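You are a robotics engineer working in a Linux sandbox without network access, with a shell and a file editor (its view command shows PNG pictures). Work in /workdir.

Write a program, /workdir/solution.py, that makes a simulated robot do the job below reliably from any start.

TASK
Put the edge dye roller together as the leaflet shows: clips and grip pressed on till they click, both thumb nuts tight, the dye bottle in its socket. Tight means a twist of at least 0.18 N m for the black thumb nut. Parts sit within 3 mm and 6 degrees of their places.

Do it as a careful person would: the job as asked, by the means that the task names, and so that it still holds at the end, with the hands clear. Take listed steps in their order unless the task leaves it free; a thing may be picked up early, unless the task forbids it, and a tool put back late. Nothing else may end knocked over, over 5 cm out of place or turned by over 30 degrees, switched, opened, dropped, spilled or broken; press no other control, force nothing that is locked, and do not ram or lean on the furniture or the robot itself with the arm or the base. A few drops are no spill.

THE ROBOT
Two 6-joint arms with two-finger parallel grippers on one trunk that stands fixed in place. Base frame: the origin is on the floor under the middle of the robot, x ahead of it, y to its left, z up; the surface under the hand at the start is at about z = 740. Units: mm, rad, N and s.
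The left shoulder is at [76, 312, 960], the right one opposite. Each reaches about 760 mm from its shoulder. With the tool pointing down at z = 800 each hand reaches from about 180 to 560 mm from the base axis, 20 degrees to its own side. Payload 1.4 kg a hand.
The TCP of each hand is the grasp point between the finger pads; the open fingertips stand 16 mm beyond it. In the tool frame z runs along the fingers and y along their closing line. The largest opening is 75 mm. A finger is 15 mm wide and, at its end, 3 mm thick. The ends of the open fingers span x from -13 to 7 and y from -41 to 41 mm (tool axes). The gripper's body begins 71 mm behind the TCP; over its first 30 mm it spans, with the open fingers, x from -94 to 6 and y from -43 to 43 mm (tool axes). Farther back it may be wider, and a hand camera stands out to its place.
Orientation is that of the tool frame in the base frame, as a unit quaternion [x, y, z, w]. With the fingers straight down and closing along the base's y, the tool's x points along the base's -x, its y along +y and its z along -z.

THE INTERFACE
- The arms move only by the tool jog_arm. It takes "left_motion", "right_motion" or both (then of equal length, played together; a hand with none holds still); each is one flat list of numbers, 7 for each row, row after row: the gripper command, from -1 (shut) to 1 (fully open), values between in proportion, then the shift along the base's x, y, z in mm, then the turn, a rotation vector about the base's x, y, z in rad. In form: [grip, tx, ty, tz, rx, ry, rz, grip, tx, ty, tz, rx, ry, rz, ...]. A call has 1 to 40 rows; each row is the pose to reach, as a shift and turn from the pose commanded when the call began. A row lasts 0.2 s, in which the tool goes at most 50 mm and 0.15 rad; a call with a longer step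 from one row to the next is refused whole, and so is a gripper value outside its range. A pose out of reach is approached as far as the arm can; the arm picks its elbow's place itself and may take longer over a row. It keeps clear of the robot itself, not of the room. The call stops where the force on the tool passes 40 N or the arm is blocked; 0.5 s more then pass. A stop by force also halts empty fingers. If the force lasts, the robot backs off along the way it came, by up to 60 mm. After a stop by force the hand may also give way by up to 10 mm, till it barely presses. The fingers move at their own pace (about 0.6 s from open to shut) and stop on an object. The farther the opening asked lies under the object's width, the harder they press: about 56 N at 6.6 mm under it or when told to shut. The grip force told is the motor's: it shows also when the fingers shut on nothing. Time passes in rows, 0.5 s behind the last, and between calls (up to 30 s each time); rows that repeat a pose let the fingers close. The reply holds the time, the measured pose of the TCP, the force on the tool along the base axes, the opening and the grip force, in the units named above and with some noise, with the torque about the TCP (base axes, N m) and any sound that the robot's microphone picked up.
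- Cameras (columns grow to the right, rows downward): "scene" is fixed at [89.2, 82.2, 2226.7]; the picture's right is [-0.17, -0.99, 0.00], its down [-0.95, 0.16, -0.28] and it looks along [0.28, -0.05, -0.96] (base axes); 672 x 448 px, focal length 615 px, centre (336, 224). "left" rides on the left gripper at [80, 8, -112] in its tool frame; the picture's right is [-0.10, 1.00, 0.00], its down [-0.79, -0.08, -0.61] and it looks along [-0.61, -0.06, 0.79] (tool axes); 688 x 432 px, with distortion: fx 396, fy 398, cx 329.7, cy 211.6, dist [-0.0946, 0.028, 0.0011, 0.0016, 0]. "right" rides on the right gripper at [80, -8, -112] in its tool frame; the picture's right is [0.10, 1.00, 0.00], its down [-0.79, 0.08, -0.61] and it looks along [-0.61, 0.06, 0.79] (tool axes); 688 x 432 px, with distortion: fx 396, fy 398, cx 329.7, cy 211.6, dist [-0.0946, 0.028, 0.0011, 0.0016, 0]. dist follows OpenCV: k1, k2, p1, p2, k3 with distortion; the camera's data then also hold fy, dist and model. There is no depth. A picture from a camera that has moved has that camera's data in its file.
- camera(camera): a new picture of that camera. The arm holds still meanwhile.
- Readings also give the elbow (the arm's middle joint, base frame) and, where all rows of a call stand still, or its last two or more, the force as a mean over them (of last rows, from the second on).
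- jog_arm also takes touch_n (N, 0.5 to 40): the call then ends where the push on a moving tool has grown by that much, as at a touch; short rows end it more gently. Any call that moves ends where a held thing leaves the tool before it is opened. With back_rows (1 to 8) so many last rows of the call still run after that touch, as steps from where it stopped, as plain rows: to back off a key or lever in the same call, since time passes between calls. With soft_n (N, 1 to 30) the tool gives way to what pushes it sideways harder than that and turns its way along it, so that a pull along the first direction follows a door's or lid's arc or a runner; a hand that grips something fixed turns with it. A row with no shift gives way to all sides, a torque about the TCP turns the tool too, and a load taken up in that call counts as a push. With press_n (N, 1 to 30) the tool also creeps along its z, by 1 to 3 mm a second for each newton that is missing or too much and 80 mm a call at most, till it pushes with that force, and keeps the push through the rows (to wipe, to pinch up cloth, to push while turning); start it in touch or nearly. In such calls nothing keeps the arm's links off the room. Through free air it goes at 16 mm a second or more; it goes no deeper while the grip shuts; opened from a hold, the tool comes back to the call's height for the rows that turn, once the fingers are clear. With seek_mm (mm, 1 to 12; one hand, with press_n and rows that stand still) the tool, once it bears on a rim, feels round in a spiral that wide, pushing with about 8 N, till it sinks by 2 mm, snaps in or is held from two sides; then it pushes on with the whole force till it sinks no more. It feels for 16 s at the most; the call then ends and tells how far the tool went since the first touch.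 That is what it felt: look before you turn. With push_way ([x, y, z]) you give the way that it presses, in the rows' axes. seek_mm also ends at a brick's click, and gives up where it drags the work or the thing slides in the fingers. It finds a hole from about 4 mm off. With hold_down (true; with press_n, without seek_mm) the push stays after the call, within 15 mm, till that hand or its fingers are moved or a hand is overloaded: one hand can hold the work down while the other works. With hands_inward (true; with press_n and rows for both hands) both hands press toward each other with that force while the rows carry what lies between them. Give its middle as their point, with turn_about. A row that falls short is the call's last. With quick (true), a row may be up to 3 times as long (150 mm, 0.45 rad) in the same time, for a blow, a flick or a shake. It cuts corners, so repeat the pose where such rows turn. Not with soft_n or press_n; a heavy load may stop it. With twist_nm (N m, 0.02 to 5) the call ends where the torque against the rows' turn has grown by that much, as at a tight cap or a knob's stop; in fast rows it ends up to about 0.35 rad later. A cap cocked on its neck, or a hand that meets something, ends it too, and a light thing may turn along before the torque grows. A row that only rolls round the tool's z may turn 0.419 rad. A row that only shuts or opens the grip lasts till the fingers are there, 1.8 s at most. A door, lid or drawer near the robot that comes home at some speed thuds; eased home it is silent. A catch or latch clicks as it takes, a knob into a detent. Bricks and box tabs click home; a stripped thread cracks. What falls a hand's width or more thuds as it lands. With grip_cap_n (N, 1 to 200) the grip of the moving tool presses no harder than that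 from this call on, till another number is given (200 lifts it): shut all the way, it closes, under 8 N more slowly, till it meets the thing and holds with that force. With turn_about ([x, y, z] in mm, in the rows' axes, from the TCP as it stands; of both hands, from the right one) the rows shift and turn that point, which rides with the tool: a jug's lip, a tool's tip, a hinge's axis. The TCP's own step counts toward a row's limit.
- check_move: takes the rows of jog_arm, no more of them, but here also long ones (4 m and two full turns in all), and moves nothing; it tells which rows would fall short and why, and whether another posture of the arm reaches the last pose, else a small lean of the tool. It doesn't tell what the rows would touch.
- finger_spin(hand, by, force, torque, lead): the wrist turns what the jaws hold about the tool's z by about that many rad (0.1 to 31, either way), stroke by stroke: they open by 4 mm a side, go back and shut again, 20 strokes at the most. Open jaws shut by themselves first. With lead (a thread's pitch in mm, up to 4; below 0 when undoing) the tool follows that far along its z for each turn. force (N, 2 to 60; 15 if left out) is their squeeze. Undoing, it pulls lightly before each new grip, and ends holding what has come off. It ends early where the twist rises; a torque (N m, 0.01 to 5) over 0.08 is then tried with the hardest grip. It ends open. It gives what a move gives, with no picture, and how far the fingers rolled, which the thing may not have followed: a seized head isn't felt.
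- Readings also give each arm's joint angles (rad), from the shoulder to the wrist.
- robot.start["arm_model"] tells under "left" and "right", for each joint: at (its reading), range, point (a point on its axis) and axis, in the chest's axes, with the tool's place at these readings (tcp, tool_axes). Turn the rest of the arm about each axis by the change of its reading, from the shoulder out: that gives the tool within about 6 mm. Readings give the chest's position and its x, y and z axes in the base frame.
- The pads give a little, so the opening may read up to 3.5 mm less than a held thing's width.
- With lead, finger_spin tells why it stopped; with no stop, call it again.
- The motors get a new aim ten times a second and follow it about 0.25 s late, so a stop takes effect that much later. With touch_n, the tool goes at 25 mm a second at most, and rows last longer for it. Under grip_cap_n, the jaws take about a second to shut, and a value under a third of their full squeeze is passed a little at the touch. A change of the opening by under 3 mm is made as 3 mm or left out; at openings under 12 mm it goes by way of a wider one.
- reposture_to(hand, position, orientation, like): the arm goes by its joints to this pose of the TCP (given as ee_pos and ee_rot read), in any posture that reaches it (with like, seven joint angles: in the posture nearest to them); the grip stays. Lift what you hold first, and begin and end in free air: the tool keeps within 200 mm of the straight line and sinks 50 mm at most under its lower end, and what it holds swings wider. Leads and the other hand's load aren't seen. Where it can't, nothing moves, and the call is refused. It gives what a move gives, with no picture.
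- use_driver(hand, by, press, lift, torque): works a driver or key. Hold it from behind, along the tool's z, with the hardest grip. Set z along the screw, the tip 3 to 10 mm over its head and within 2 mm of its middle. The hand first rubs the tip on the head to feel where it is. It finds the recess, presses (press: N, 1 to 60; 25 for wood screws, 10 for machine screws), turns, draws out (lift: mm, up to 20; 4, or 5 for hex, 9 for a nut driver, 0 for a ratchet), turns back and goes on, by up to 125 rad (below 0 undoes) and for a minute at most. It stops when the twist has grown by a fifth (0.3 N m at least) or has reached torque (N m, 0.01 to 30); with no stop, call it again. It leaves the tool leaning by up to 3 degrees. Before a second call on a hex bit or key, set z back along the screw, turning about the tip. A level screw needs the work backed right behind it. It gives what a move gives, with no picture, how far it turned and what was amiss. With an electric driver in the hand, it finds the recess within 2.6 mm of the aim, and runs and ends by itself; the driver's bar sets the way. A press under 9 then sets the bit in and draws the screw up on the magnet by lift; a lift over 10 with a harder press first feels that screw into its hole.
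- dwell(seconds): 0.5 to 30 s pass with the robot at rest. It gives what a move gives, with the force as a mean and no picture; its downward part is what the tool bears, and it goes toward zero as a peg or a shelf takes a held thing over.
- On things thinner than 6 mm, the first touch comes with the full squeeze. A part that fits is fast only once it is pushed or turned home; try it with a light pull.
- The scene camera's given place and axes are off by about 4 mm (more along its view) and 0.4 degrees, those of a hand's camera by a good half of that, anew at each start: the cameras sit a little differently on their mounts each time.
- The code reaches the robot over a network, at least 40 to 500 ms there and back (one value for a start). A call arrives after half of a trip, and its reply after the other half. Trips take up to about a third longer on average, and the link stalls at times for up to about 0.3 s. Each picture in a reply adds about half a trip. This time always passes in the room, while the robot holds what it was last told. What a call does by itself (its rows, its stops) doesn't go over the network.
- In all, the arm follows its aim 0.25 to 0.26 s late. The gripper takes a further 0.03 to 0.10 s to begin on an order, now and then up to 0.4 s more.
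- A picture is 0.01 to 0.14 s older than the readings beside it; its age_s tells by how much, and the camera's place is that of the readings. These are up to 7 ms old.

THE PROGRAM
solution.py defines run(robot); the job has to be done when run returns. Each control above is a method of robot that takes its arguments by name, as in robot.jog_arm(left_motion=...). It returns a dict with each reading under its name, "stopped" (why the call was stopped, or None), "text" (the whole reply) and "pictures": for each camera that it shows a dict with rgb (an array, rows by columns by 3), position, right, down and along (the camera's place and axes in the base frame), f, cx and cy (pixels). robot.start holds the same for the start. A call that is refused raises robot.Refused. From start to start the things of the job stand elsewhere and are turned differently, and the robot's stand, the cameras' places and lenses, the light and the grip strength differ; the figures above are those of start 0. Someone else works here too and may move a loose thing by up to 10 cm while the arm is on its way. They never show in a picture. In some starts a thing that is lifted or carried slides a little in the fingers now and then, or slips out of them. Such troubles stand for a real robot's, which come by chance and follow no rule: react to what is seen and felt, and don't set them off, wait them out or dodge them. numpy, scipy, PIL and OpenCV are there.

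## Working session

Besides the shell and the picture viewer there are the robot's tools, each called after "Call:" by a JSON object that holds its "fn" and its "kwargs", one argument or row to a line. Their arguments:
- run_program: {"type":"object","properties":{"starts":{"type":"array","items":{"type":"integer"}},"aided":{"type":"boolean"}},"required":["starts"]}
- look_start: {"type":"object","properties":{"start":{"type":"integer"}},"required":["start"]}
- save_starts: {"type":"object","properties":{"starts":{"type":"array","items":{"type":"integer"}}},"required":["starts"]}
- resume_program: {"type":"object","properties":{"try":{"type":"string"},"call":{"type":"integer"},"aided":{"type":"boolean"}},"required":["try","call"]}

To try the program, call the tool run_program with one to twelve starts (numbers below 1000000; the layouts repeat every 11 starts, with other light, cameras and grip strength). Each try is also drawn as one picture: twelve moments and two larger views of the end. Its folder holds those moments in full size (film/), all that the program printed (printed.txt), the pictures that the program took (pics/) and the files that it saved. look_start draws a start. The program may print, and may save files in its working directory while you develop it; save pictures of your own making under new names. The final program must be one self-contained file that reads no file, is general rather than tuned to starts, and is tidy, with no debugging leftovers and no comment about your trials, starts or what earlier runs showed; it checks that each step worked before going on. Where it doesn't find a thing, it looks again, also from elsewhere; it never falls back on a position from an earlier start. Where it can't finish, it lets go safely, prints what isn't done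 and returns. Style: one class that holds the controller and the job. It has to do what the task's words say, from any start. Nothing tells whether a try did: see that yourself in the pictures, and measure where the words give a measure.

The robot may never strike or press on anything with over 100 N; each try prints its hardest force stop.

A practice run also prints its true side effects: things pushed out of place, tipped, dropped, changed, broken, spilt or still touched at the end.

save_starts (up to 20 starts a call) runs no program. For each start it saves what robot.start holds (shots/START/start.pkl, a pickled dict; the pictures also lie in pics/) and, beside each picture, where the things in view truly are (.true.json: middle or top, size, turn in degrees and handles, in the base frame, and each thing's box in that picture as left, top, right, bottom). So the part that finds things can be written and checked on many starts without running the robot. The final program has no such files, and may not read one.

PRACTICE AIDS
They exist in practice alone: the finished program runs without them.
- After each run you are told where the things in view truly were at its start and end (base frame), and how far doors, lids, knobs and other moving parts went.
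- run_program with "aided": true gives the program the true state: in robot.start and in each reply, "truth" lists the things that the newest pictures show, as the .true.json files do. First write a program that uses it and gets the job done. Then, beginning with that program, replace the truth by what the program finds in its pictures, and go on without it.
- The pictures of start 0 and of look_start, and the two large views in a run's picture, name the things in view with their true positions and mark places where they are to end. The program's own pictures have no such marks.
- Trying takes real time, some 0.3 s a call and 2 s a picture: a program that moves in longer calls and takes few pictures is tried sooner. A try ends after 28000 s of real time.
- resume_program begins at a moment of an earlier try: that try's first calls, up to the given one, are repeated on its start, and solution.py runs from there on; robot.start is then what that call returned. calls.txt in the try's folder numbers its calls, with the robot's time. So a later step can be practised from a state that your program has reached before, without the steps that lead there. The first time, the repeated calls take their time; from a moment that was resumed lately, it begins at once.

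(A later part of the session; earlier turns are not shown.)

```bash
cd /workdir; sed -n '/== fit the wiper/,$p' runs/015_start114/log.txt | cut -c1-230 | head -48
```

```text
[198 429s] == fit the wiper
[198 429s] PICK wiper (554.1 222.4 749.5)(-2.9 -0.7 0.5) left seat 0 cost 8.3 w 27 skew (0 0 0) z (0.72 -0.03 -0.70) x (-0.70 0.04 -0.72) -> z (0.71 0.00 -0.71) x (-0.71 -0.00 -0.71)
       pic201 l parts b:0.66(-0.5 -0.9 -1.1)0.2 bottle:0.57(0.3 0.3 -0.2)0.1 wiper:0.67(1.5 -0.4 -0.4)1.2
       pic205 l parts b:0.55(-0.5 0.9 0.8)0.4 bottle:0.60(0.3 0.1 -0.2)0.1 wiper:0.66(0.2 0.0 -0.3)0.5
       pic207 l parts b:0.50(-0.1 0.3 0.0)0.1 bottle:0.56(0.2 0.1 -0.1)0.1 wiper:0.64(0.1 0.0 -0.1)0.1
       pic210 l parts b:0.51(-0.1 -0.0 0.2)0.1 bottle:0.58(0.1 0.1 -0.0)0.1 wiper:0.58(-0.0 0.3 0.0)0.3
       pic213 l parts b:0.60(-0.3 -0.4 0.3)0.1 bottle:0.50(0.0 0.2 -0.1)0.1 wiper:0.65(-0.5 -0.0 -0.1)2.7
[213 460s] held open 26.8 vs plan (-0.0 -0.0 1.7)(-0.0 3.3 -0.1)
       pic215 l roller:0.55(-0.6 -0.1 -0.5)0.2 trough:0.58(-0.7 0.6 0.1)0.9 wiper:0.76(0.5 0.0 -0.2)0.5 base:0.59(0.3 -0.2 -0.1)0.1 cheek:0.72(0.0 -0.2 -0.0)0.1 cheek:0.68(0.1 -0.1 -0.2)0.3
       pic217 l roller:0.56(0.0 0.7 0.4)0.1 trough:0.54(0.1 -0.0 -0.0)0.3 wiper:0.61(-0.2 -0.0 0.1)0.9 base:0.58(0.2 0.0 -0.0)0.1 cheek:0.69(0.2 -0.1 -0.1)0.1 cheek:0.59(0.4 0.1 -0.1)0.1 wiper:0.54(-3.9 -0.1 0.3)24.8
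       pic220 l roller:- trough:- wiper:- base:0.61(0.3 -0.6 0.3)0.2 cheek:0.63(1.2 -0.1 -0.4)0.3 cheek:- wiper:-
       pic223 l roller:- trough:- wiper:- base:0.58(-0.4 0.2 0.1)0.2 cheek:0.67(0.8 0.1 -0.2)0.2 cheek:- wiper:-
[223 481s] lined up wiper 0 (-1.5 -1.4 22.3)(-0.3 -0.3 0.1) F (-1.3 2.2 1.4) lag (-1.5 -0.3 0.1)
[224 484s] lower wiper 0 (-0.1 0.3 19.4)(0.0 -0.2 0.0) F (-0.8 -0.3 -0.5) lag (-0.4 0.3 1.9)
[225 486s] lower wiper 0 (-0.2 0.0 15.8)(0.1 -0.1 -0.1) F (-1.5 0.5 -0.3) lag (-0.4 -0.0 1.3)
[226 488s] lower wiper 0 (0.1 -0.0 12.4)(0.1 -0.1 -0.1) F (-0.2 0.4 0.5) lag (-0.1 -0.1 1.5)
[227 490s] lower wiper 0 (0.8 0.2 10.8)(0.0 -0.3 0.0) F (-1.8 2.3 1.7) lag (1.9 -0.8 6.8)
[228 492s] lower wiper 0 (1.2 0.5 10.6)(0.0 -0.4 0.2) F (-2.2 1.9 0.2) lag (2.2 -0.6 8.0)
[229 496s] peck wiper 0 (-1.4 0.7 9.5)(0.0 0.2 -0.2) [-1.  0.  0.] 3.5 F (1.4 -0.7 2.0) lag (11.4 -8.6 28.8)
[230 500s] peck wiper 0 (0.2 2.1 9.2)(0.2 0.0 -0.2) [ 0.2 -0.3  0. ] 3.5 F (-0.5 1.6 3.5) lag (11.9 -7.3 29.7)
[231 504s] peck wiper 0 (0.9 1.3 9.2)(0.8 0.1 0.5) [ 2.6 -1.2  0. ] 3.5 F (-2.4 2.2 4.9) lag (10.0 -7.2 30.0)
[232 508s] peck wiper 0 (1.0 0.9 9.1)(0.9 0.2 0.4) [ 3.2 -1.7  0. ] 3.5 F (-1.5 0.5 4.6) lag (9.7 -7.3 30.1)
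[233 512s] peck wiper 0 (0.5 1.2 9.0)(0.1 -0.2 -0.3) [-1.2 -2.1  0. ] 3.5 F (-2.2 1.3 3.5) lag (13.4 -6.4 29.8)
[234 516s] peck wiper 0 (-1.2 -1.2 9.5)(0.3 -0.2 0.4) [-2.4 -2.6  0. ] 3.5 F (0.0 -0.1 2.8) lag (12.7 -8.1 30.1)
[235 520s] peck wiper 0 (1.1 -0.1 8.8)(0.7 -0.0 0.3) [ 2.6 -2.1  0. ] 3.5 F (-4.5 3.3 4.5) lag (10.3 -7.9 29.9)
[236 524s] peck wiper 0 (-1.5 -1.6 9.4)(-0.3 -0.2 -0.4) [-2.6 -2.   0. ] 3.5 F (0.0 0.2 3.5) lag (12.8 -9.0 30.4)
[237 528s] peck wiper 0 (0.4 -1.5 9.4)(0.5 0.1 0.3) [ 2.8 -1.4  0. ] 3.5 F (-1.0 1.1 1.9) lag (9.3 -9.6 30.7)
[238 532s] peck wiper 0 (1.4 -0.1 9.0)(0.3 -0.0 -0.0) [ 3.8 -0.8  0. ] 3.5 F (-1.1 1.3 3.8) lag (9.4 -8.9 30.4)
[239 536s] peck wiper 0 (-0.7 -1.6 9.3)(-0.3 -0.3 -0.6) [-1.5 -0.8  0. ] 3.5 F (1.2 -1.3 3.0) lag (12.5 -10.2 30.4)
[240 540s] peck wiper 0 (1.3 -0.2 9.2)(0.4 0.0 0.4) [ 3.6 -0.1  0. ] 3.5 F (-0.9 -0.4 3.5) lag (9.5 -9.6 30.4)
[241 544s] peck wiper 0 (-1.1 -1.5 9.5)(-0.3 -0.3 -0.3) [-1.8 -0.   0. ] 3.5 F (1.3 -0.4 3.8) lag (12.3 -10.6 30.4)
[242 548s] peck wiper 0 (-1.2 0.5 9.9)(-0.4 -0.3 -0.4) [-2.5  0.5  0. ] 3.5 F (2.2 -0.9 2.0) lag (12.9 -9.4 30.8)
       pic244 l roller:- trough:- wiper:- base:0.56(-0.1 -0.3 0.4)0.3 cheek:0.67(0.5 -0.0 -0.2)0.1 cheek:- wiper:-
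[244 554s] MISHAP the wiper lies badly in the fingers
[244 554s] == put the wiper down
       pic246 l base:0.44(0.5 0.1 0.6)0.3 roller:0.55(0.0 0.0 -0.3)0.2 cheek:0.47(-0.0 -0.0 -0.1)0.0 wiper:0.62(5.5 -0.3 1.0)8.7
       pic248 l parts b:0.53(-0.6 1.0 -0.3)0.4 bottle:0.62(0.1 0.4 -0.3)0.2 wiper:0.60(-4.7 0.1 0.1)9.8
[249 566s]    !! stopped in row 7 (left hand): the force on the tool passed its limit at 58 N (the readings are from after the stop); the commanded pose is now the measured one
[255 577s] == find the wiper
       pic257 l parts b:0.58(-0.7 1.1 0.6)0.1 base:0.65(0.5 0.1 -0.3)0.1 cheek:0.62(-0.2 -0.1 -0.2)0.2
[257 580s] recognise wiper (552 214 802) 50 0.27 (558.0 221.1 748.4)(47.6 0.1 -0.1) 
       pic259 l parts b:0.59(-0.5 -1.7 0.9)0.3 base:0.65(0.2 0.2 -0.5)0.1 bottle:0.50(0.1 0.1 0.1)0.0
[259 584s] recognise wiper (552 214 802) 130 0.48 (557.8 219.0 750.8)(45.7 12.4 -2.3) askew
       wiper:0.54(7.7 -4.8 -10.2)49.9
       pic261 l parts b:0.55(-0.7 0.7 0.2)0.2 bottle:0.56(0.2 0.3 -0.0)0.1 base:0.65(-0.2 0.0 -0.1)0.1 wiper:0.47(0.7 -0.5 -1.1)6.5
[261 587s] recognise wiper (572 223 746) 35 0.32 (556.9 221.4 749.5)(48.0 -22.5 2.9) askew
       pic265 l parts b:0.57(-1.1 -1.1 0.4)0.2 bottle:0.52(0.2 0.2 -0.2)0.1 base:0.68(0.2 0.1 -0.4)0.1
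[265 601s] recognise wiper (564 227 752) 45 0.43 (556.5 214.1 758.1)(49.7 3.3 2.5) askew
```

```bash
cd /workdir; sed -n '/== fit the wiper/,$p' runs/015_start116/log.txt | grep -v '^       pic' | cut -c1-200 | head -50; for s in 110 113; do echo "# $s"; sed -n '/== fit the wiper/,/== fit the clip/p' runs/015_start$s/log.txt | grep -v '^       pic' | grep -vE 'lower|peck' | cut -c1-200 | head -40; done
```

```text
[186 397s] == fit the wiper
[186 397s] PICK wiper (494.0 332.6 749.0)(10.6 -2.6 0.0) left seat 0 cost 7.6 w 27 skew (0 0 0) z (0.53 0.10 -0.84) x (-0.83 -0.15 -0.54) -> z (0.50 0.00 -0.86) x (-0.86 -0.00 -0.50)
[197 416s] held open 26.6 vs plan (1.6 -0.0 0.3)(-0.0 0.2 0.1)
[202 426s] lined up wiper 0 (-1.2 -0.0 21.2)(0.1 0.0 -0.1) F (-0.7 0.8 -0.2) lag (-0.5 0.3 -0.3)
[203 428s] lower wiper 0 (-0.5 -1.2 16.5)(0.0 -0.0 -0.2) F (-7.0 3.7 -0.5) lag (-0.5 -1.1 0.4)
[204 430s] lower wiper 0 (2.1 -0.3 13.5)(0.0 -0.6 -0.2) F (-4.6 2.9 -0.5) lag (1.8 -0.3 1.8)
[205 433s] lower wiper 0 (1.6 -0.5 9.0)(0.0 -0.5 -0.1) F (3.3 -1.4 0.6) lag (2.6 -1.0 2.4)
[206 435s] lower wiper 0 (1.8 0.7 4.0)(0.0 -0.5 -0.2) F (-0.7 1.5 -0.1) lag (2.9 0.1 1.9)
[207 437s] lower wiper 0 (1.1 -0.6 1.2)(-0.1 -0.3 -0.2) F (-0.2 -0.2 -0.9) lag (2.2 -1.1 4.1)
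[208 439s] lower wiper 0 (1.5 -0.1 0.4)(0.0 -0.5 -0.2) F (1.3 -0.7 1.3) lag (2.5 -0.6 6.1)
[209 442s] in wiper 0 (1.8 0.2 0.8)(0.0 -0.1 -0.1) 0 F (3.3 -1.8 0.0) lag (1.8 -0.4 2.9)
[215 449s] released wiper 0 (1.9 -2.3 -0.6)(0.3 -2.3 0.4) 0.51 0.50 [ 1.5 -2.3 -0.3]
       wiper:0.49(1.5 -2.3 -0.1)2.5
[215 449s] == centre the wiper
[217 454s] centre wiper 0 (1.1 -2.3 0.1)(0.1 -2.4 0.2) 0.4
[228 470s] centring wiper 0 (1.7 -2.6 0.1)(0.2 -3.6 0.4) 0.57
[229 474s] slide 2.6 0.0 1.09
[230 477s] slide 2.6 0.53 -0.61
[231 477s] centring wiper 0 (1.7 0.9 0.1)(0.2 -3.7 0.4) 0.58
[232 480s] slide -0.87 0.0 0.32
[233 480s] centring wiper 0 (1.6 -0.7 0.1)(0.2 -3.6 0.4) 0.54
[234 484s] slide 0.76 0.0 1.04
[235 487s] slide 0.76 0.51 -0.09
[242 499s] centre wiper 0 (1.6 0.0 0.1)(0.2 -3.6 0.4) 0.33
[251 512s] centring wiper 0 (1.5 -0.6 0.0)(0.1 -3.5 0.2) 0.59
[258 524s] centre wiper 0 (1.5 -0.6 0.0)(0.1 -3.5 0.2) 0.34
[267 538s] centring wiper 0 (1.4 -1.7 0.0)(0.1 -3.5 0.3) 0.56
[268 542s] slide 1.7 0.0 -0.11
[269 542s] centring wiper 0 (1.3 0.1 0.1)(0.1 -3.6 0.3) 0.56
[274 549s] MISHAP the wiper is not in the middle
[275 552s] == centre the wiper
[277 556s] centre wiper 0 (1.3 0.1 0.1)(0.1 -3.6 0.3) 0.3
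[289 574s] centring wiper 0 (1.1 -0.2 -0.0)(0.0 -3.4 -0.1) 0.53
[296 586s] centre wiper 0 (1.1 -0.2 -0.0)(0.0 -3.4 -0.1) 0.33
[305 600s] centring wiper 0 (1.5 -1.4 -0.1)(0.1 -3.5 0.1) 0.55
[306 604s] slide 1.37 0.0 0.69
[307 604s] centring wiper 0 (1.4 -0.6 -0.1)(0.1 -3.3 0.1) 0.57
[314 616s] centre wiper 0 (1.4 -0.6 -0.1)(0.1 -3.3 0.1) 0.31
[327 636s] centring wiper 0 (1.5 -3.9 -0.1)(0.4 -3.4 0.6) 0.53
[328 640s] slide 3.92 0.0 1.34
[329 643s] slide 3.92 0.6 0.57
[330 643s] centring wiper 0 (1.4 -0.4 0.0)(0.3 -3.5 0.6) 0.54
[335 651s] MISHAP the wiper is not in the middle
[336 654s] == centre the wiper
[338 658s] centre wiper 0 (1.5 -0.4 0.0)(0.3 -3.5 0.6) 0.32
[352 679s] centring wiper 0 (1.1 -2.1 -0.0)(0.2 -3.3 0.6) 0.55
[353 683s] slide 2.12 0.0 0.14
[354 683s] centring wiper 0 (1.1 -0.7 -0.0)(0.2 -3.1 0.6) 0.56
[361 695s] centre wiper 0 (1.1 -0.7 -0.0)(0.2 -3.1 0.6) 0.33
[370 708s] centring wiper 0 (1.2 -1.5 -0.1)(0.2 -3.4 0.6) 0.56
# 110
[161 322s] == fit the wiper
[161 322s] PICK wiper (562.2 240.5 748.5)(-9.1 -0.6 0.1) left seat 0 cost 8.3 w 27 skew (0 0 0) z (0.71 -0.11 -0.70) x (-0.69 0.11 -0.71) -> z (0.71 0.00 -0.71) x (-0.71 -0.00 -0.71)
[177 349s] held open 26.7 vs plan (-1.3 -0.0 0.9)(-0.2 3.0 -0.1)
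[184 361s] lined up wiper 0 (-0.9 -0.7 21.7)(-0.1 -0.4 -0.0) F (-2.4 2.4 -1.4) lag (-0.6 0.3 -0.4)
[209 431s] lined up wiper 0 (-0.6 -0.4 21.3)(0.1 0.0 0.3) F (0.3 -1.3 0.5) lag (-1.0 -0.6 -0.4)
[215 447s] in wiper 0 (0.2 4.0 4.0)(-0.1 -0.1 0.1) 2 F (-1.0 0.4 0.4) lag (1.5 -1.7 3.9)
[221 454s] released wiper 0 (-1.3 4.1 0.8)(-0.4 1.1 -1.0) 0.50 0.39 [ 0.1 -0.2  0.2]
[221 454s] MISHAP the wiper does not seem to sit
[222 457s] == fit the wiper
[225 469s] released wiper 0 (-1.0 4.1 0.8)(-0.4 1.1 -1.0) 0.35 0.38 [0.8 1.5 0.1]
       wiper:0.34(0.0 0.0 0.0)0.0
[225 469s] == centre the wiper
[227 473s] centre wiper 0 (0.3 4.1 -0.1)(0.0 -2.0 -0.1) 0.52
[236 483s] centring wiper 0 (1.2 4.3 -0.1)(0.1 -2.9 -0.0) 0.63
[237 486s] slide -4.27 0.0 0.32
[238 486s] centring wiper 0 (1.2 0.2 -0.1)(0.1 -3.0 -0.0) 0.59
[245 494s] centre wiper 0 (1.1 0.7 -0.1)(0.1 -3.0 -0.0) 0.48
[245 494s] == fit the clip
# 113
[163 345s] == fit the wiper
[163 345s] PICK wiper (618.4 223.3 748.8)(-2.1 -1.6 0.2) left seat 0 cost 8.3 w 27 skew (0 0 0) z (0.73 -0.02 -0.69) x (-0.69 0.03 -0.73) -> z (0.70 0.00 -0.71) x (-0.71 0.00 -0.70)
[182 378s] held open 26.9 vs plan (1.7 0.1 1.2)(0.1 1.8 0.1)
[192 394s] lined up wiper 0 (-0.3 -0.1 21.9)(0.0 -0.0 0.3) F (-5.6 5.7 0.0) lag (0.5 0.2 0.2)
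[200 413s] in wiper 0 (1.1 2.2 0.0)(-0.1 -0.2 0.2) 2 F (-1.7 1.6 0.1) lag (2.4 -0.8 3.7)
[206 419s] released wiper 0 (1.2 2.9 -0.1)(-0.4 -0.7 -0.2) 0.55 0.40 [ 0.5 -0.3  0.2]
[206 419s] MISHAP the wiper does not seem to sit
[207 422s] == fit the wiper
[210 435s] released wiper 0 (2.5 3.1 -0.7)(-0.4 0.0 -0.1) 0.41 0.40 [ 2.5  3.1 -0.3]
       wiper:0.38(0.0 0.0 0.0)0.0
[210 435s] == centre the wiper
[212 437s] centre wiper 0 (1.1 3.2 -0.1)(0.1 -1.1 -0.1) 0.53
[224 452s] centring wiper 0 (2.1 3.3 -0.2)(-0.0 -3.2 0.7) 0.61
[225 455s] slide -3.34 0.0 -0.44
[226 455s] centring wiper 0 (2.0 0.9 -0.1)(-0.0 -3.4 0.7) 0.58
[227 459s] slide -0.92 0.0 -0.42
[228 459s] centring wiper 0 (1.9 0.8 -0.1)(-0.0 -3.5 0.7) 0.57
[229 462s] slide -0.79 0.0 0.21
[236 472s] centre wiper 0 (2.0 -0.0 -0.1)(-0.0 -3.5 0.7) 0.39
[247 484s] centring wiper 0 (2.0 0.5 -0.2)(0.3 -3.6 1.3) 0.58
[254 495s] centre wiper 0 (2.0 0.5 -0.2)(0.3 -3.6 1.3) 0.38
[265 508s] centring wiper 0 (2.2 0.7 -0.2)(0.3 -3.7 1.1) 0.57
[266 511s] slide -0.75 0.0 0.28
[267 511s] centring wiper 0 (2.1 -0.7 -0.0)(0.3 -3.9 1.1) 0.56
[272 518s] MISHAP the wiper is not in the middle
[273 520s] == centre the wiper
[275 523s] centre wiper 0 (2.4 -0.8 -0.2)(0.3 -3.5 1.0) 0.47
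[275 523s] == fit the clip
```

```bash
cd /workdir; RAW=0 timeout 100 python3 dev/ov.py 015_start114 215 217 220 246 248 257 && echo ok
```

```text
ok
```

View /workdir/tmp/a.png

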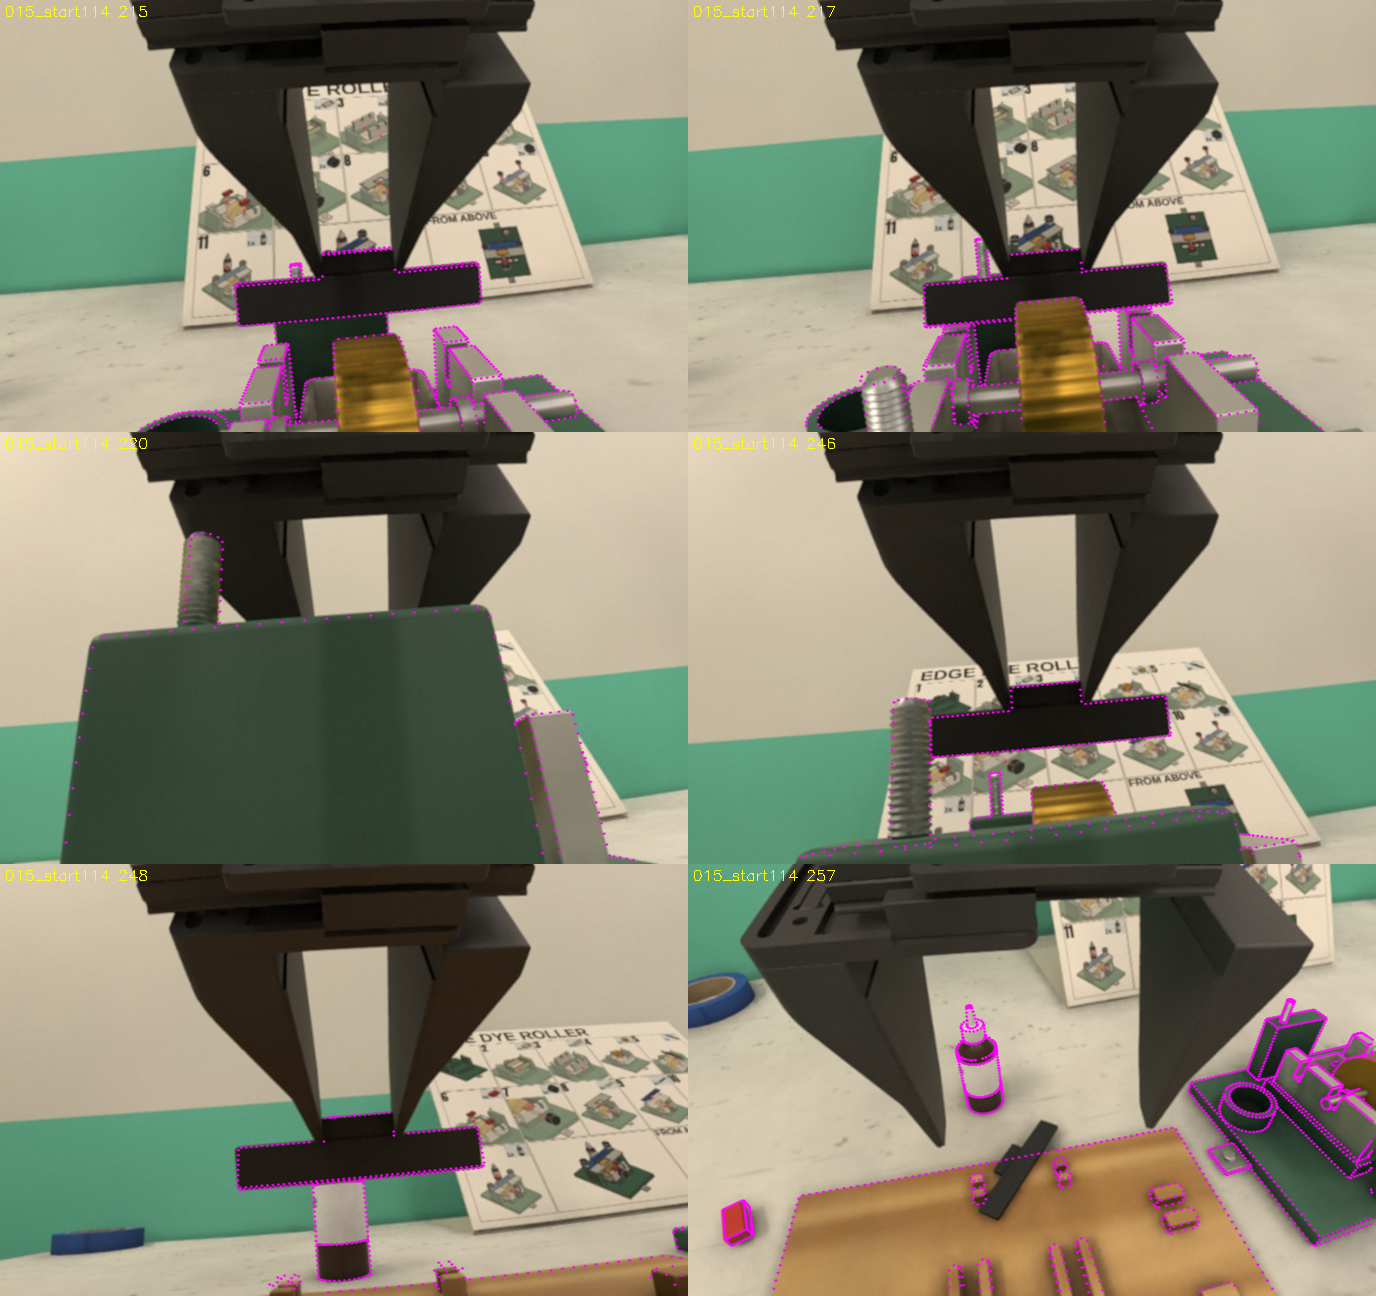

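```bash
cd /workdir; for s in 111 115; do grep -B6 -A7 'held thing left' runs/015_start$s/log.txt | cut -c1-200; echo; done; python3 - <<'E'
import re,glob
for f in sorted(glob.glob('/workdir/runs/01[45]_start*/log.txt')):
    cur=None;o=[]
    for l in open(f):
        m=re.search(r'PICK (\w+)',l)
        if m: cur=m.group(1); held=False
        if '] held' in l: held=True
        if re.search(r'\] (==|in )',l): cur=None
        if cur and held and l.startswith('       pic'):
            for m in re.finditer(cur[:7]+r':(\d\.\d+)\((.*?)\)([\d.]+)',l):
                d=[float(x) for x in m.group(2).split()]
                if sum(x*x for x in d)>9 or float(m.group(3))>4: o.append(l.split()[0]+' '+m.group(0))
    if o: print(f.split('/')[3],' | '.join(o))
E
```

```text
[41 116s] PICK trough (259.1 141.8 739.9)(121.5 -0.1 0.1) right seat 0 cost 6.2 w 52 skew (0 0 0) z (-0.37 0.60 -0.71) x (0.37 -0.60 -0.71) -> z (0.71 0.00 -0.71) x (-0.71 -0.00 -0.71)
       pic43 r trough:0.69(-1.6 1.0 2.2)0.7
       pic46 r trough:0.59(0.4 -0.5 1.5)0.2
       pic48 r trough:0.63(0.5 -0.3 0.7)0.2
       pic51 r trough:0.66(-0.4 0.9 0.4)0.3
[51 135s] held open 50.9 vs plan (-0.6 0.0 0.2)(0.3 -0.1 0.1)
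[52 142s]    !! stopped in row 31 (right hand): the held thing left the tool; the commanded pose is now the measured one
[52 142s] LOST trough has slipped out
[52 142s] MISHAP the trough has slipped out
[53 145s] == find the trough
       pic55 r base:0.55(-0.6 -1.5 -0.2)0.2 parts b:0.70(-0.3 0.1 0.0)0.1 bottle:0.57(-0.1 0.1 0.2)0.0
[55 147s] recognise trough (484 -200 766) 50 0.79 (488.3 -198.7 763.4)(145.8 1.6 3.4) askew
       trough:0.79(-5.2 -4.9 10.6)4.3
       pic57 r base:0.67(0.2 -0.6 0.0)0.1 parts b:0.67(0.4 -0.1 -0.2)0.1 roller :0.60(-0.4 -0.0 0.5)0.0 trough:0.69(0.2 -0.6 -0.1)0.5
--
[811 1829s]    !! stopped in row 4 (right hand): the torque grew by the amount asked; the commanded pose is now the measured one
[811 1829s] stroke nut 1 (0.2 -0.6 0.5)(-0.1 -0.2 0.0) 2 False 5.22 [ 0.1  -0.41 -0.39] [-7.5 -2.   0. ] [-0.5 -2.  -3.8]
[812 1832s] twist 750 [-0.22  0.3   0.24] 26.2
[813 1834s] twist 1000 [-0.03 -0.17  0.37] 26.2
[814 1836s] twist 1250 [-0.1   0.32  0.24] 26.2
[815 1838s]    !! right hand out of reach, approached as far as the arm can: row 1 (row 1: the arm can't take that pose from this posture; short by 0.0 mm and 0.052 rad)
[816 1844s]    !! stopped in row 22 (right hand): the held thing left the tool; the commanded pose is now the measured one
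[816 1844s] LOST nut has come off its stud
[816 1844s] MISHAP the nut has come off its stud
[817 1846s] == find the nut
       pic819 r parts b:0.73(-1.9 0.8 0.8)0.2 base:0.70(0.6 0.5 -0.2)0.1 plate:0.78(-0.1 0.1 0.1)0.1
[819 1849s] recognise nut (554 -173 830) 50 0.67 (553.4 -172.7 818.0)(-75.0 0.2 1.0) 
       nut:0.66(-0.6 0.6 0.1)0.8
       pic821 r base:0.76(0.4 -1.1 -0.1)0.1 fence:0.62(0.1 -0.1 0.2)0.1 plate:0.74(-0.0 0.0 -0.2)0.1 nut:0.69(0.2 0.1 -0.2)0.2

[304 608s] == fit the plate
[304 608s] PICK plate (500.3 -445.2 761.1)(-21.3 0.0 -0.2) right seat 0 cost 4.0 w 58 skew (0 0 0) z (0.46 -0.18 -0.87) x (-0.81 0.31 -0.50) -> z (0.50 -0.00 -0.87) x (-0.87 0.00 -0.50)
       pic306 r roller :0.56(0.6 -0.4 -0.8)0.6 fence:0.55(0.2 -2.6 -1.0)0.5 plate:0.86(0.1 -1.7 -0.1)0.3
       pic310 r roller :0.60(-0.4 -1.0 0.0)0.2 fence:0.60(0.8 -0.3 -1.0)0.1 plate:0.79(0.0 0.7 0.0)0.2
       pic312 r roller :0.59(-0.5 0.1 0.3)0.1 fence:0.53(0.4 -0.3 -0.3)0.2 plate:0.79(-0.1 0.3 -0.1)0.2
       pic314 r roller :0.60(-0.2 -0.0 0.1)0.0 fence:0.54(0.4 -0.2 -0.3)0.2 plate:0.79(-0.0 0.2 -0.0)0.1
[316 628s]    !! stopped in row 11 (right hand): the held thing left the tool; the commanded pose is now the measured one
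[316 628s] LOST plate has slipped out
[316 628s] MISHAP the plate has slipped out
[317 631s] == find the plate
       pic319 r roller :0.42(0.1 -0.9 -0.8)0.4 fence:0.61(0.5 0.9 -0.7)0.1
[319 632s] recognise plate (500 -446 763) 50 0.88 (492.5 -442.3 762.8)(-20.9 0.1 -0.5) 
       plate:0.88(-7.8 3.9 1.8)0.4
       pic321 r roller :0.60(-0.5 -1.4 0.2)0.2 fence:0.62(-0.5 0.2 -0.2)0.1 plate:0.74(0.5 -0.6 -0.8)0.2

014_start0 pic319 clip:0.41(2.9 -4.4 0.8)2.3 | pic319 clip:0.40(-2.7 4.3 -0.8)2.6
014_start10 pic333 grip:0.49(0.0 -0.5 1.1)6.3 | pic336 grip:0.49(-0.0 0.0 -1.1)7.1 | pic336 grip:0.55(-0.0 -0.0 1.0)6.4 | pic339 grip:0.46(-0.0 0.1 -1.0)6.3 | pic339 grip:0.53(0.0 -0.3 1.3)7.6 | pic342 grip:0.51(0.0 0.2 -1.2)7.4
014_start3 pic120 cheek:0.78(0.8 0.3 -4.2)1.9
014_start5 pic190 roller:0.56(-0.2 -0.1 -6.4)0.1 | pic374 grip:0.56(0.3 0.6 -4.2)2.4
014_start6 pic117 trough:0.67(6.1 -0.1 -2.0)0.5 | pic179 cheek:0.74(0.9 0.1 -2.9)1.4 | pic238 roller:0.60(-0.1 -0.0 -3.4)0.3
014_start7 pic50 trough:0.50(-2.0 0.4 2.5)4.9 | pic220 clip:0.42(-9.1 0.5 2.4)2.4 | pic222 clip:0.43(9.0 -0.2 -1.6)3.7 | pic488 plate:0.76(-0.4 -0.2 -5.3)2.4
014_start9 pic238 clip:0.66(1.1 1.8 0.5)9.0
015_start110 pic345 clip:0.54(2.6 -4.2 0.8)2.3
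015_start111 pic107 cheek:0.73(-4.6 -0.6 -0.6)4.2 | pic146 cheek:0.56(4.8 3.4 -3.3)3.0 | pic192 cheek:0.77(2.3 -0.0 -2.8)3.4 | pic248 wiper:0.77(-0.0 0.6 0.1)5.0
015_start112 pic294 clip:0.45(-3.2 -0.3 2.2)1.1
015_start113 pic50 trough:0.63(-3.7 0.5 1.5)3.4
015_start114 pic217 wiper:0.54(-3.9 -0.1 0.3)24.8
015_start115 pic140 roller:0.54(-0.4 -0.0 -6.8)0.1 | pic196 clip:0.47(-0.1 -0.3 -0.9)4.2
015_start118 pic50 trough:0.40(-6.5 1.0 0.6)3.6 | pic96 trough:0.58(-5.1 0.2 1.2)1.9
015_start119 pic300 clip:0.53(0.0 -0.7 -0.1)4.4
```

```bash
cd /workdir; RAW=2 S=1.6 Z=wiper W=330 timeout 100 python3 dev/ov.py 015_start116 274 277 && echo ok; tail -32 runs/015_start116/log.txt | grep -v '^       pic' | cut -c1-120; sed -n '/== fit the wiper/,/released wiper/p' runs/015_start110/log.txt | grep -v '^       pic' | cut -c1-150 | sed -n 4,32p
```

```text
ok
[687 1290s] centring wiper 0 (1.2 2.8 0.1)(-0.4 -3.7 -1.0) 0.56
[688 1294s] slide -2.78 0.0 -0.54
[689 1294s] centring wiper 0 (1.2 -0.6 0.2)(-0.4 -3.7 -1.1) 0.46
[696 1307s] centre wiper 0 (1.2 -0.6 0.2)(-0.4 -3.7 -1.1) 0.34
[706 1322s] centring wiper 0 (1.2 3.7 0.2)(-0.4 -4.1 -1.2) 0.52
[707 1326s] slide -3.7 0.0 -1.39
[708 1329s] slide -3.7 -0.62 0.51
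[709 1329s] centring wiper 0 (1.3 -0.7 0.2)(-0.4 -4.2 -1.2) 0.56
[716 1342s] centre wiper 0 (1.3 -0.7 0.2)(-0.4 -4.2 -1.2) 0.36
[725 1355s] centring wiper 0 (1.3 0.8 0.0)(-0.1 -3.8 -0.7) 0.56
[726 1359s] slide -0.75 0.0 -0.39
[727 1359s] centring wiper 0 (1.3 0.3 0.0)(-0.1 -3.6 -0.6) 0.52
[732 1367s] MISHAP the wiper is not in the middle
[734 1375s] END cpu 64
[734 1375s] left flaws (0.4 0.5 -0.4 -3.2 -0.6 1.3)
[734 1375s] right flaws (-0.9 -0.4 0.1 -0.7 3.5 -0.0)
[184 361s] lined up wiper 0 (-0.9 -0.7 21.7)(-0.1 -0.4 -0.0) F (-2.4 2.4 -1.4) lag (-0.6 0.3 -0.4)
[185 363s] lower wiper 0 (0.3 -0.7 18.7)(-0.2 -0.1 0.1) F (-0.8 1.8 0.3) lag (0.1 -0.7 2.0)
[186 365s] lower wiper 0 (0.7 -0.8 15.4)(-0.4 -0.3 0.1) F (-2.5 3.0 0.5) lag (0.5 -0.7 1.7)
[187 366s] lower wiper 0 (1.3 -1.3 14.0)(-0.5 -0.3 0.1) F (1.6 -0.1 0.4) lag (1.1 -1.1 3.5)
[188 370s] peck wiper 0 (-0.7 0.8 9.7)(0.1 0.1 0.2) [-0.5  0.   0. ] 2.0 F (-1.6 4.1 0.7) lag (7.5 -4.1 10.6)
[189 373s] lower wiper 0 (0.1 1.3 7.0)(-0.0 -0.3 0.1) F (-1.3 2.3 -0.5) lag (2.1 -0.6 5.1)
[190 375s] lower wiper 0 (0.4 1.6 6.6)(-0.2 -0.3 0.2) F (-0.2 0.3 0.6) lag (2.5 -0.1 7.4)
[191 378s] peck wiper 0 (-0.7 0.6 5.9)(0.2 -0.0 0.2) [-1.4 -0.3  0. ] 3.5 F (0.7 0.3 2.4) lag (14.3 -7.7 24.5)
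[192 382s] peck wiper 0 (-0.7 0.9 5.3)(-0.0 0.1 0.1) [-2.2 -0.6  0. ] 3.5 F (-0.7 2.8 2.3) lag (15.3 -7.3 24.6)
[193 386s] peck wiper 0 (-1.0 0.6 4.7)(-0.2 -0.2 -0.1) [-3.3 -0.9  0. ] 3.5 F (-0.7 0.6 2.0) lag (15.9 -7.3 24.5)
[194 390s] peck wiper 0 (-1.0 0.6 4.3)(0.1 -0.2 0.3) [-3.8 -1.2  0. ] 3.5 F (-3.1 2.6 2.7) lag (16.4 -6.9 24.6)
[195 394s] peck wiper 0 (-1.0 0.3 4.3)(0.2 -0.5 0.4) [-4.9 -1.4  0. ] 3.5 F (1.2 0.5 1.6) lag (17.3 -7.2 24.9)
[196 398s] peck wiper 0 (-0.8 0.6 4.2)(0.3 -0.0 -0.1) [-0.2 -1.5  0. ] 3.5 F (0.0 -0.3 2.8) lag (13.3 -6.9 25.3)
[197 401s] peck wiper 0 (-0.4 0.8 3.8)(0.8 0.5 0.4) [ 1.1 -1.8  0. ] 3.5 F (-1.1 1.1 3.5) lag (12.5 -6.5 25.1)
[198 405s] peck wiper 0 (0.6 0.8 3.7)(0.9 0.5 -0.0) [ 2.8 -2.1  0. ] 3.5 F (-2.4 2.4 3.3) lag (11.9 -6.3 25.6)
[199 409s] peck wiper 0 (0.9 0.7 3.6)(0.9 0.6 -0.2) [ 3.7 -2.4  0. ] 3.5 F (-1.3 0.5 3.7) lag (11.4 -6.1 25.7)
[200 413s] peck wiper 0 (0.7 1.1 3.1)(1.0 0.8 0.3) [ 4.5 -2.7  0. ] 3.5 F (-6.0 5.2 3.5) lag (10.3 -5.3 25.2)
[201 416s] peck wiper 0 (-0.2 -0.2 3.1)(0.6 -0.0 0.1) [-0.5 -3.   0. ] 3.5 F (-0.2 0.7 2.3) lag (14.1 -6.3 25.4)
[202 420s] peck wiper 0 (-0.8 -0.8 2.5)(0.3 -0.3 -0.1) [-1.6 -2.9  0. ] 3.5 F (-2.1 3.1 3.7) lag (14.5 -7.0 24.7)
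[209 431s] lined up wiper 0 (-0.6 -0.4 21.3)(0.1 0.0 0.3) F (0.3 -1.3 0.5) lag (-1.0 -0.6 -0.4)
[210 434s] lower wiper 0 (0.5 0.5 16.3)(0.0 0.0 0.2) F (-4.5 3.9 0.6) lag (0.6 0.5 0.1)
[211 436s] lower wiper 0 (1.3 -0.8 15.0)(-0.2 -0.5 0.2) F (-3.3 2.7 0.8) lag (1.1 -0.8 3.6)
[212 440s] peck wiper 0 (-0.4 2.6 9.3)(0.2 0.1 0.1) [-0.5  0.   0. ] 2.0 F (-1.7 2.2 -0.2) lag (8.0 -2.5 9.6)
[213 442s] lower wiper 0 (-0.1 3.4 4.8)(0.1 -0.1 0.2) F (-0.5 0.9 0.0) lag (1.9 -0.3 3.5)
[214 444s] lower wiper 0 (0.7 4.5 3.8)(0.1 -0.2 0.5) F (-4.7 5.2 1.7) lag (2.6 0.8 7.0)
[215 447s] in wiper 0 (0.2 4.0 4.0)(-0.1 -0.1 0.1) 2 F (-1.0 0.4 0.4) lag (1.5 -1.7 3.9)
[221 454s] released wiper 0 (-1.3 4.1 0.8)(-0.4 1.1 -1.0) 0.50 0.39 [ 0.1 -0.2  0.2]
[222 457s] == fit the wiper
[225 469s] released wiper 0 (-1.0 4.1 0.8)(-0.4 1.1 -1.0) 0.35 0.38 [0.8 1.5 0.1]
```

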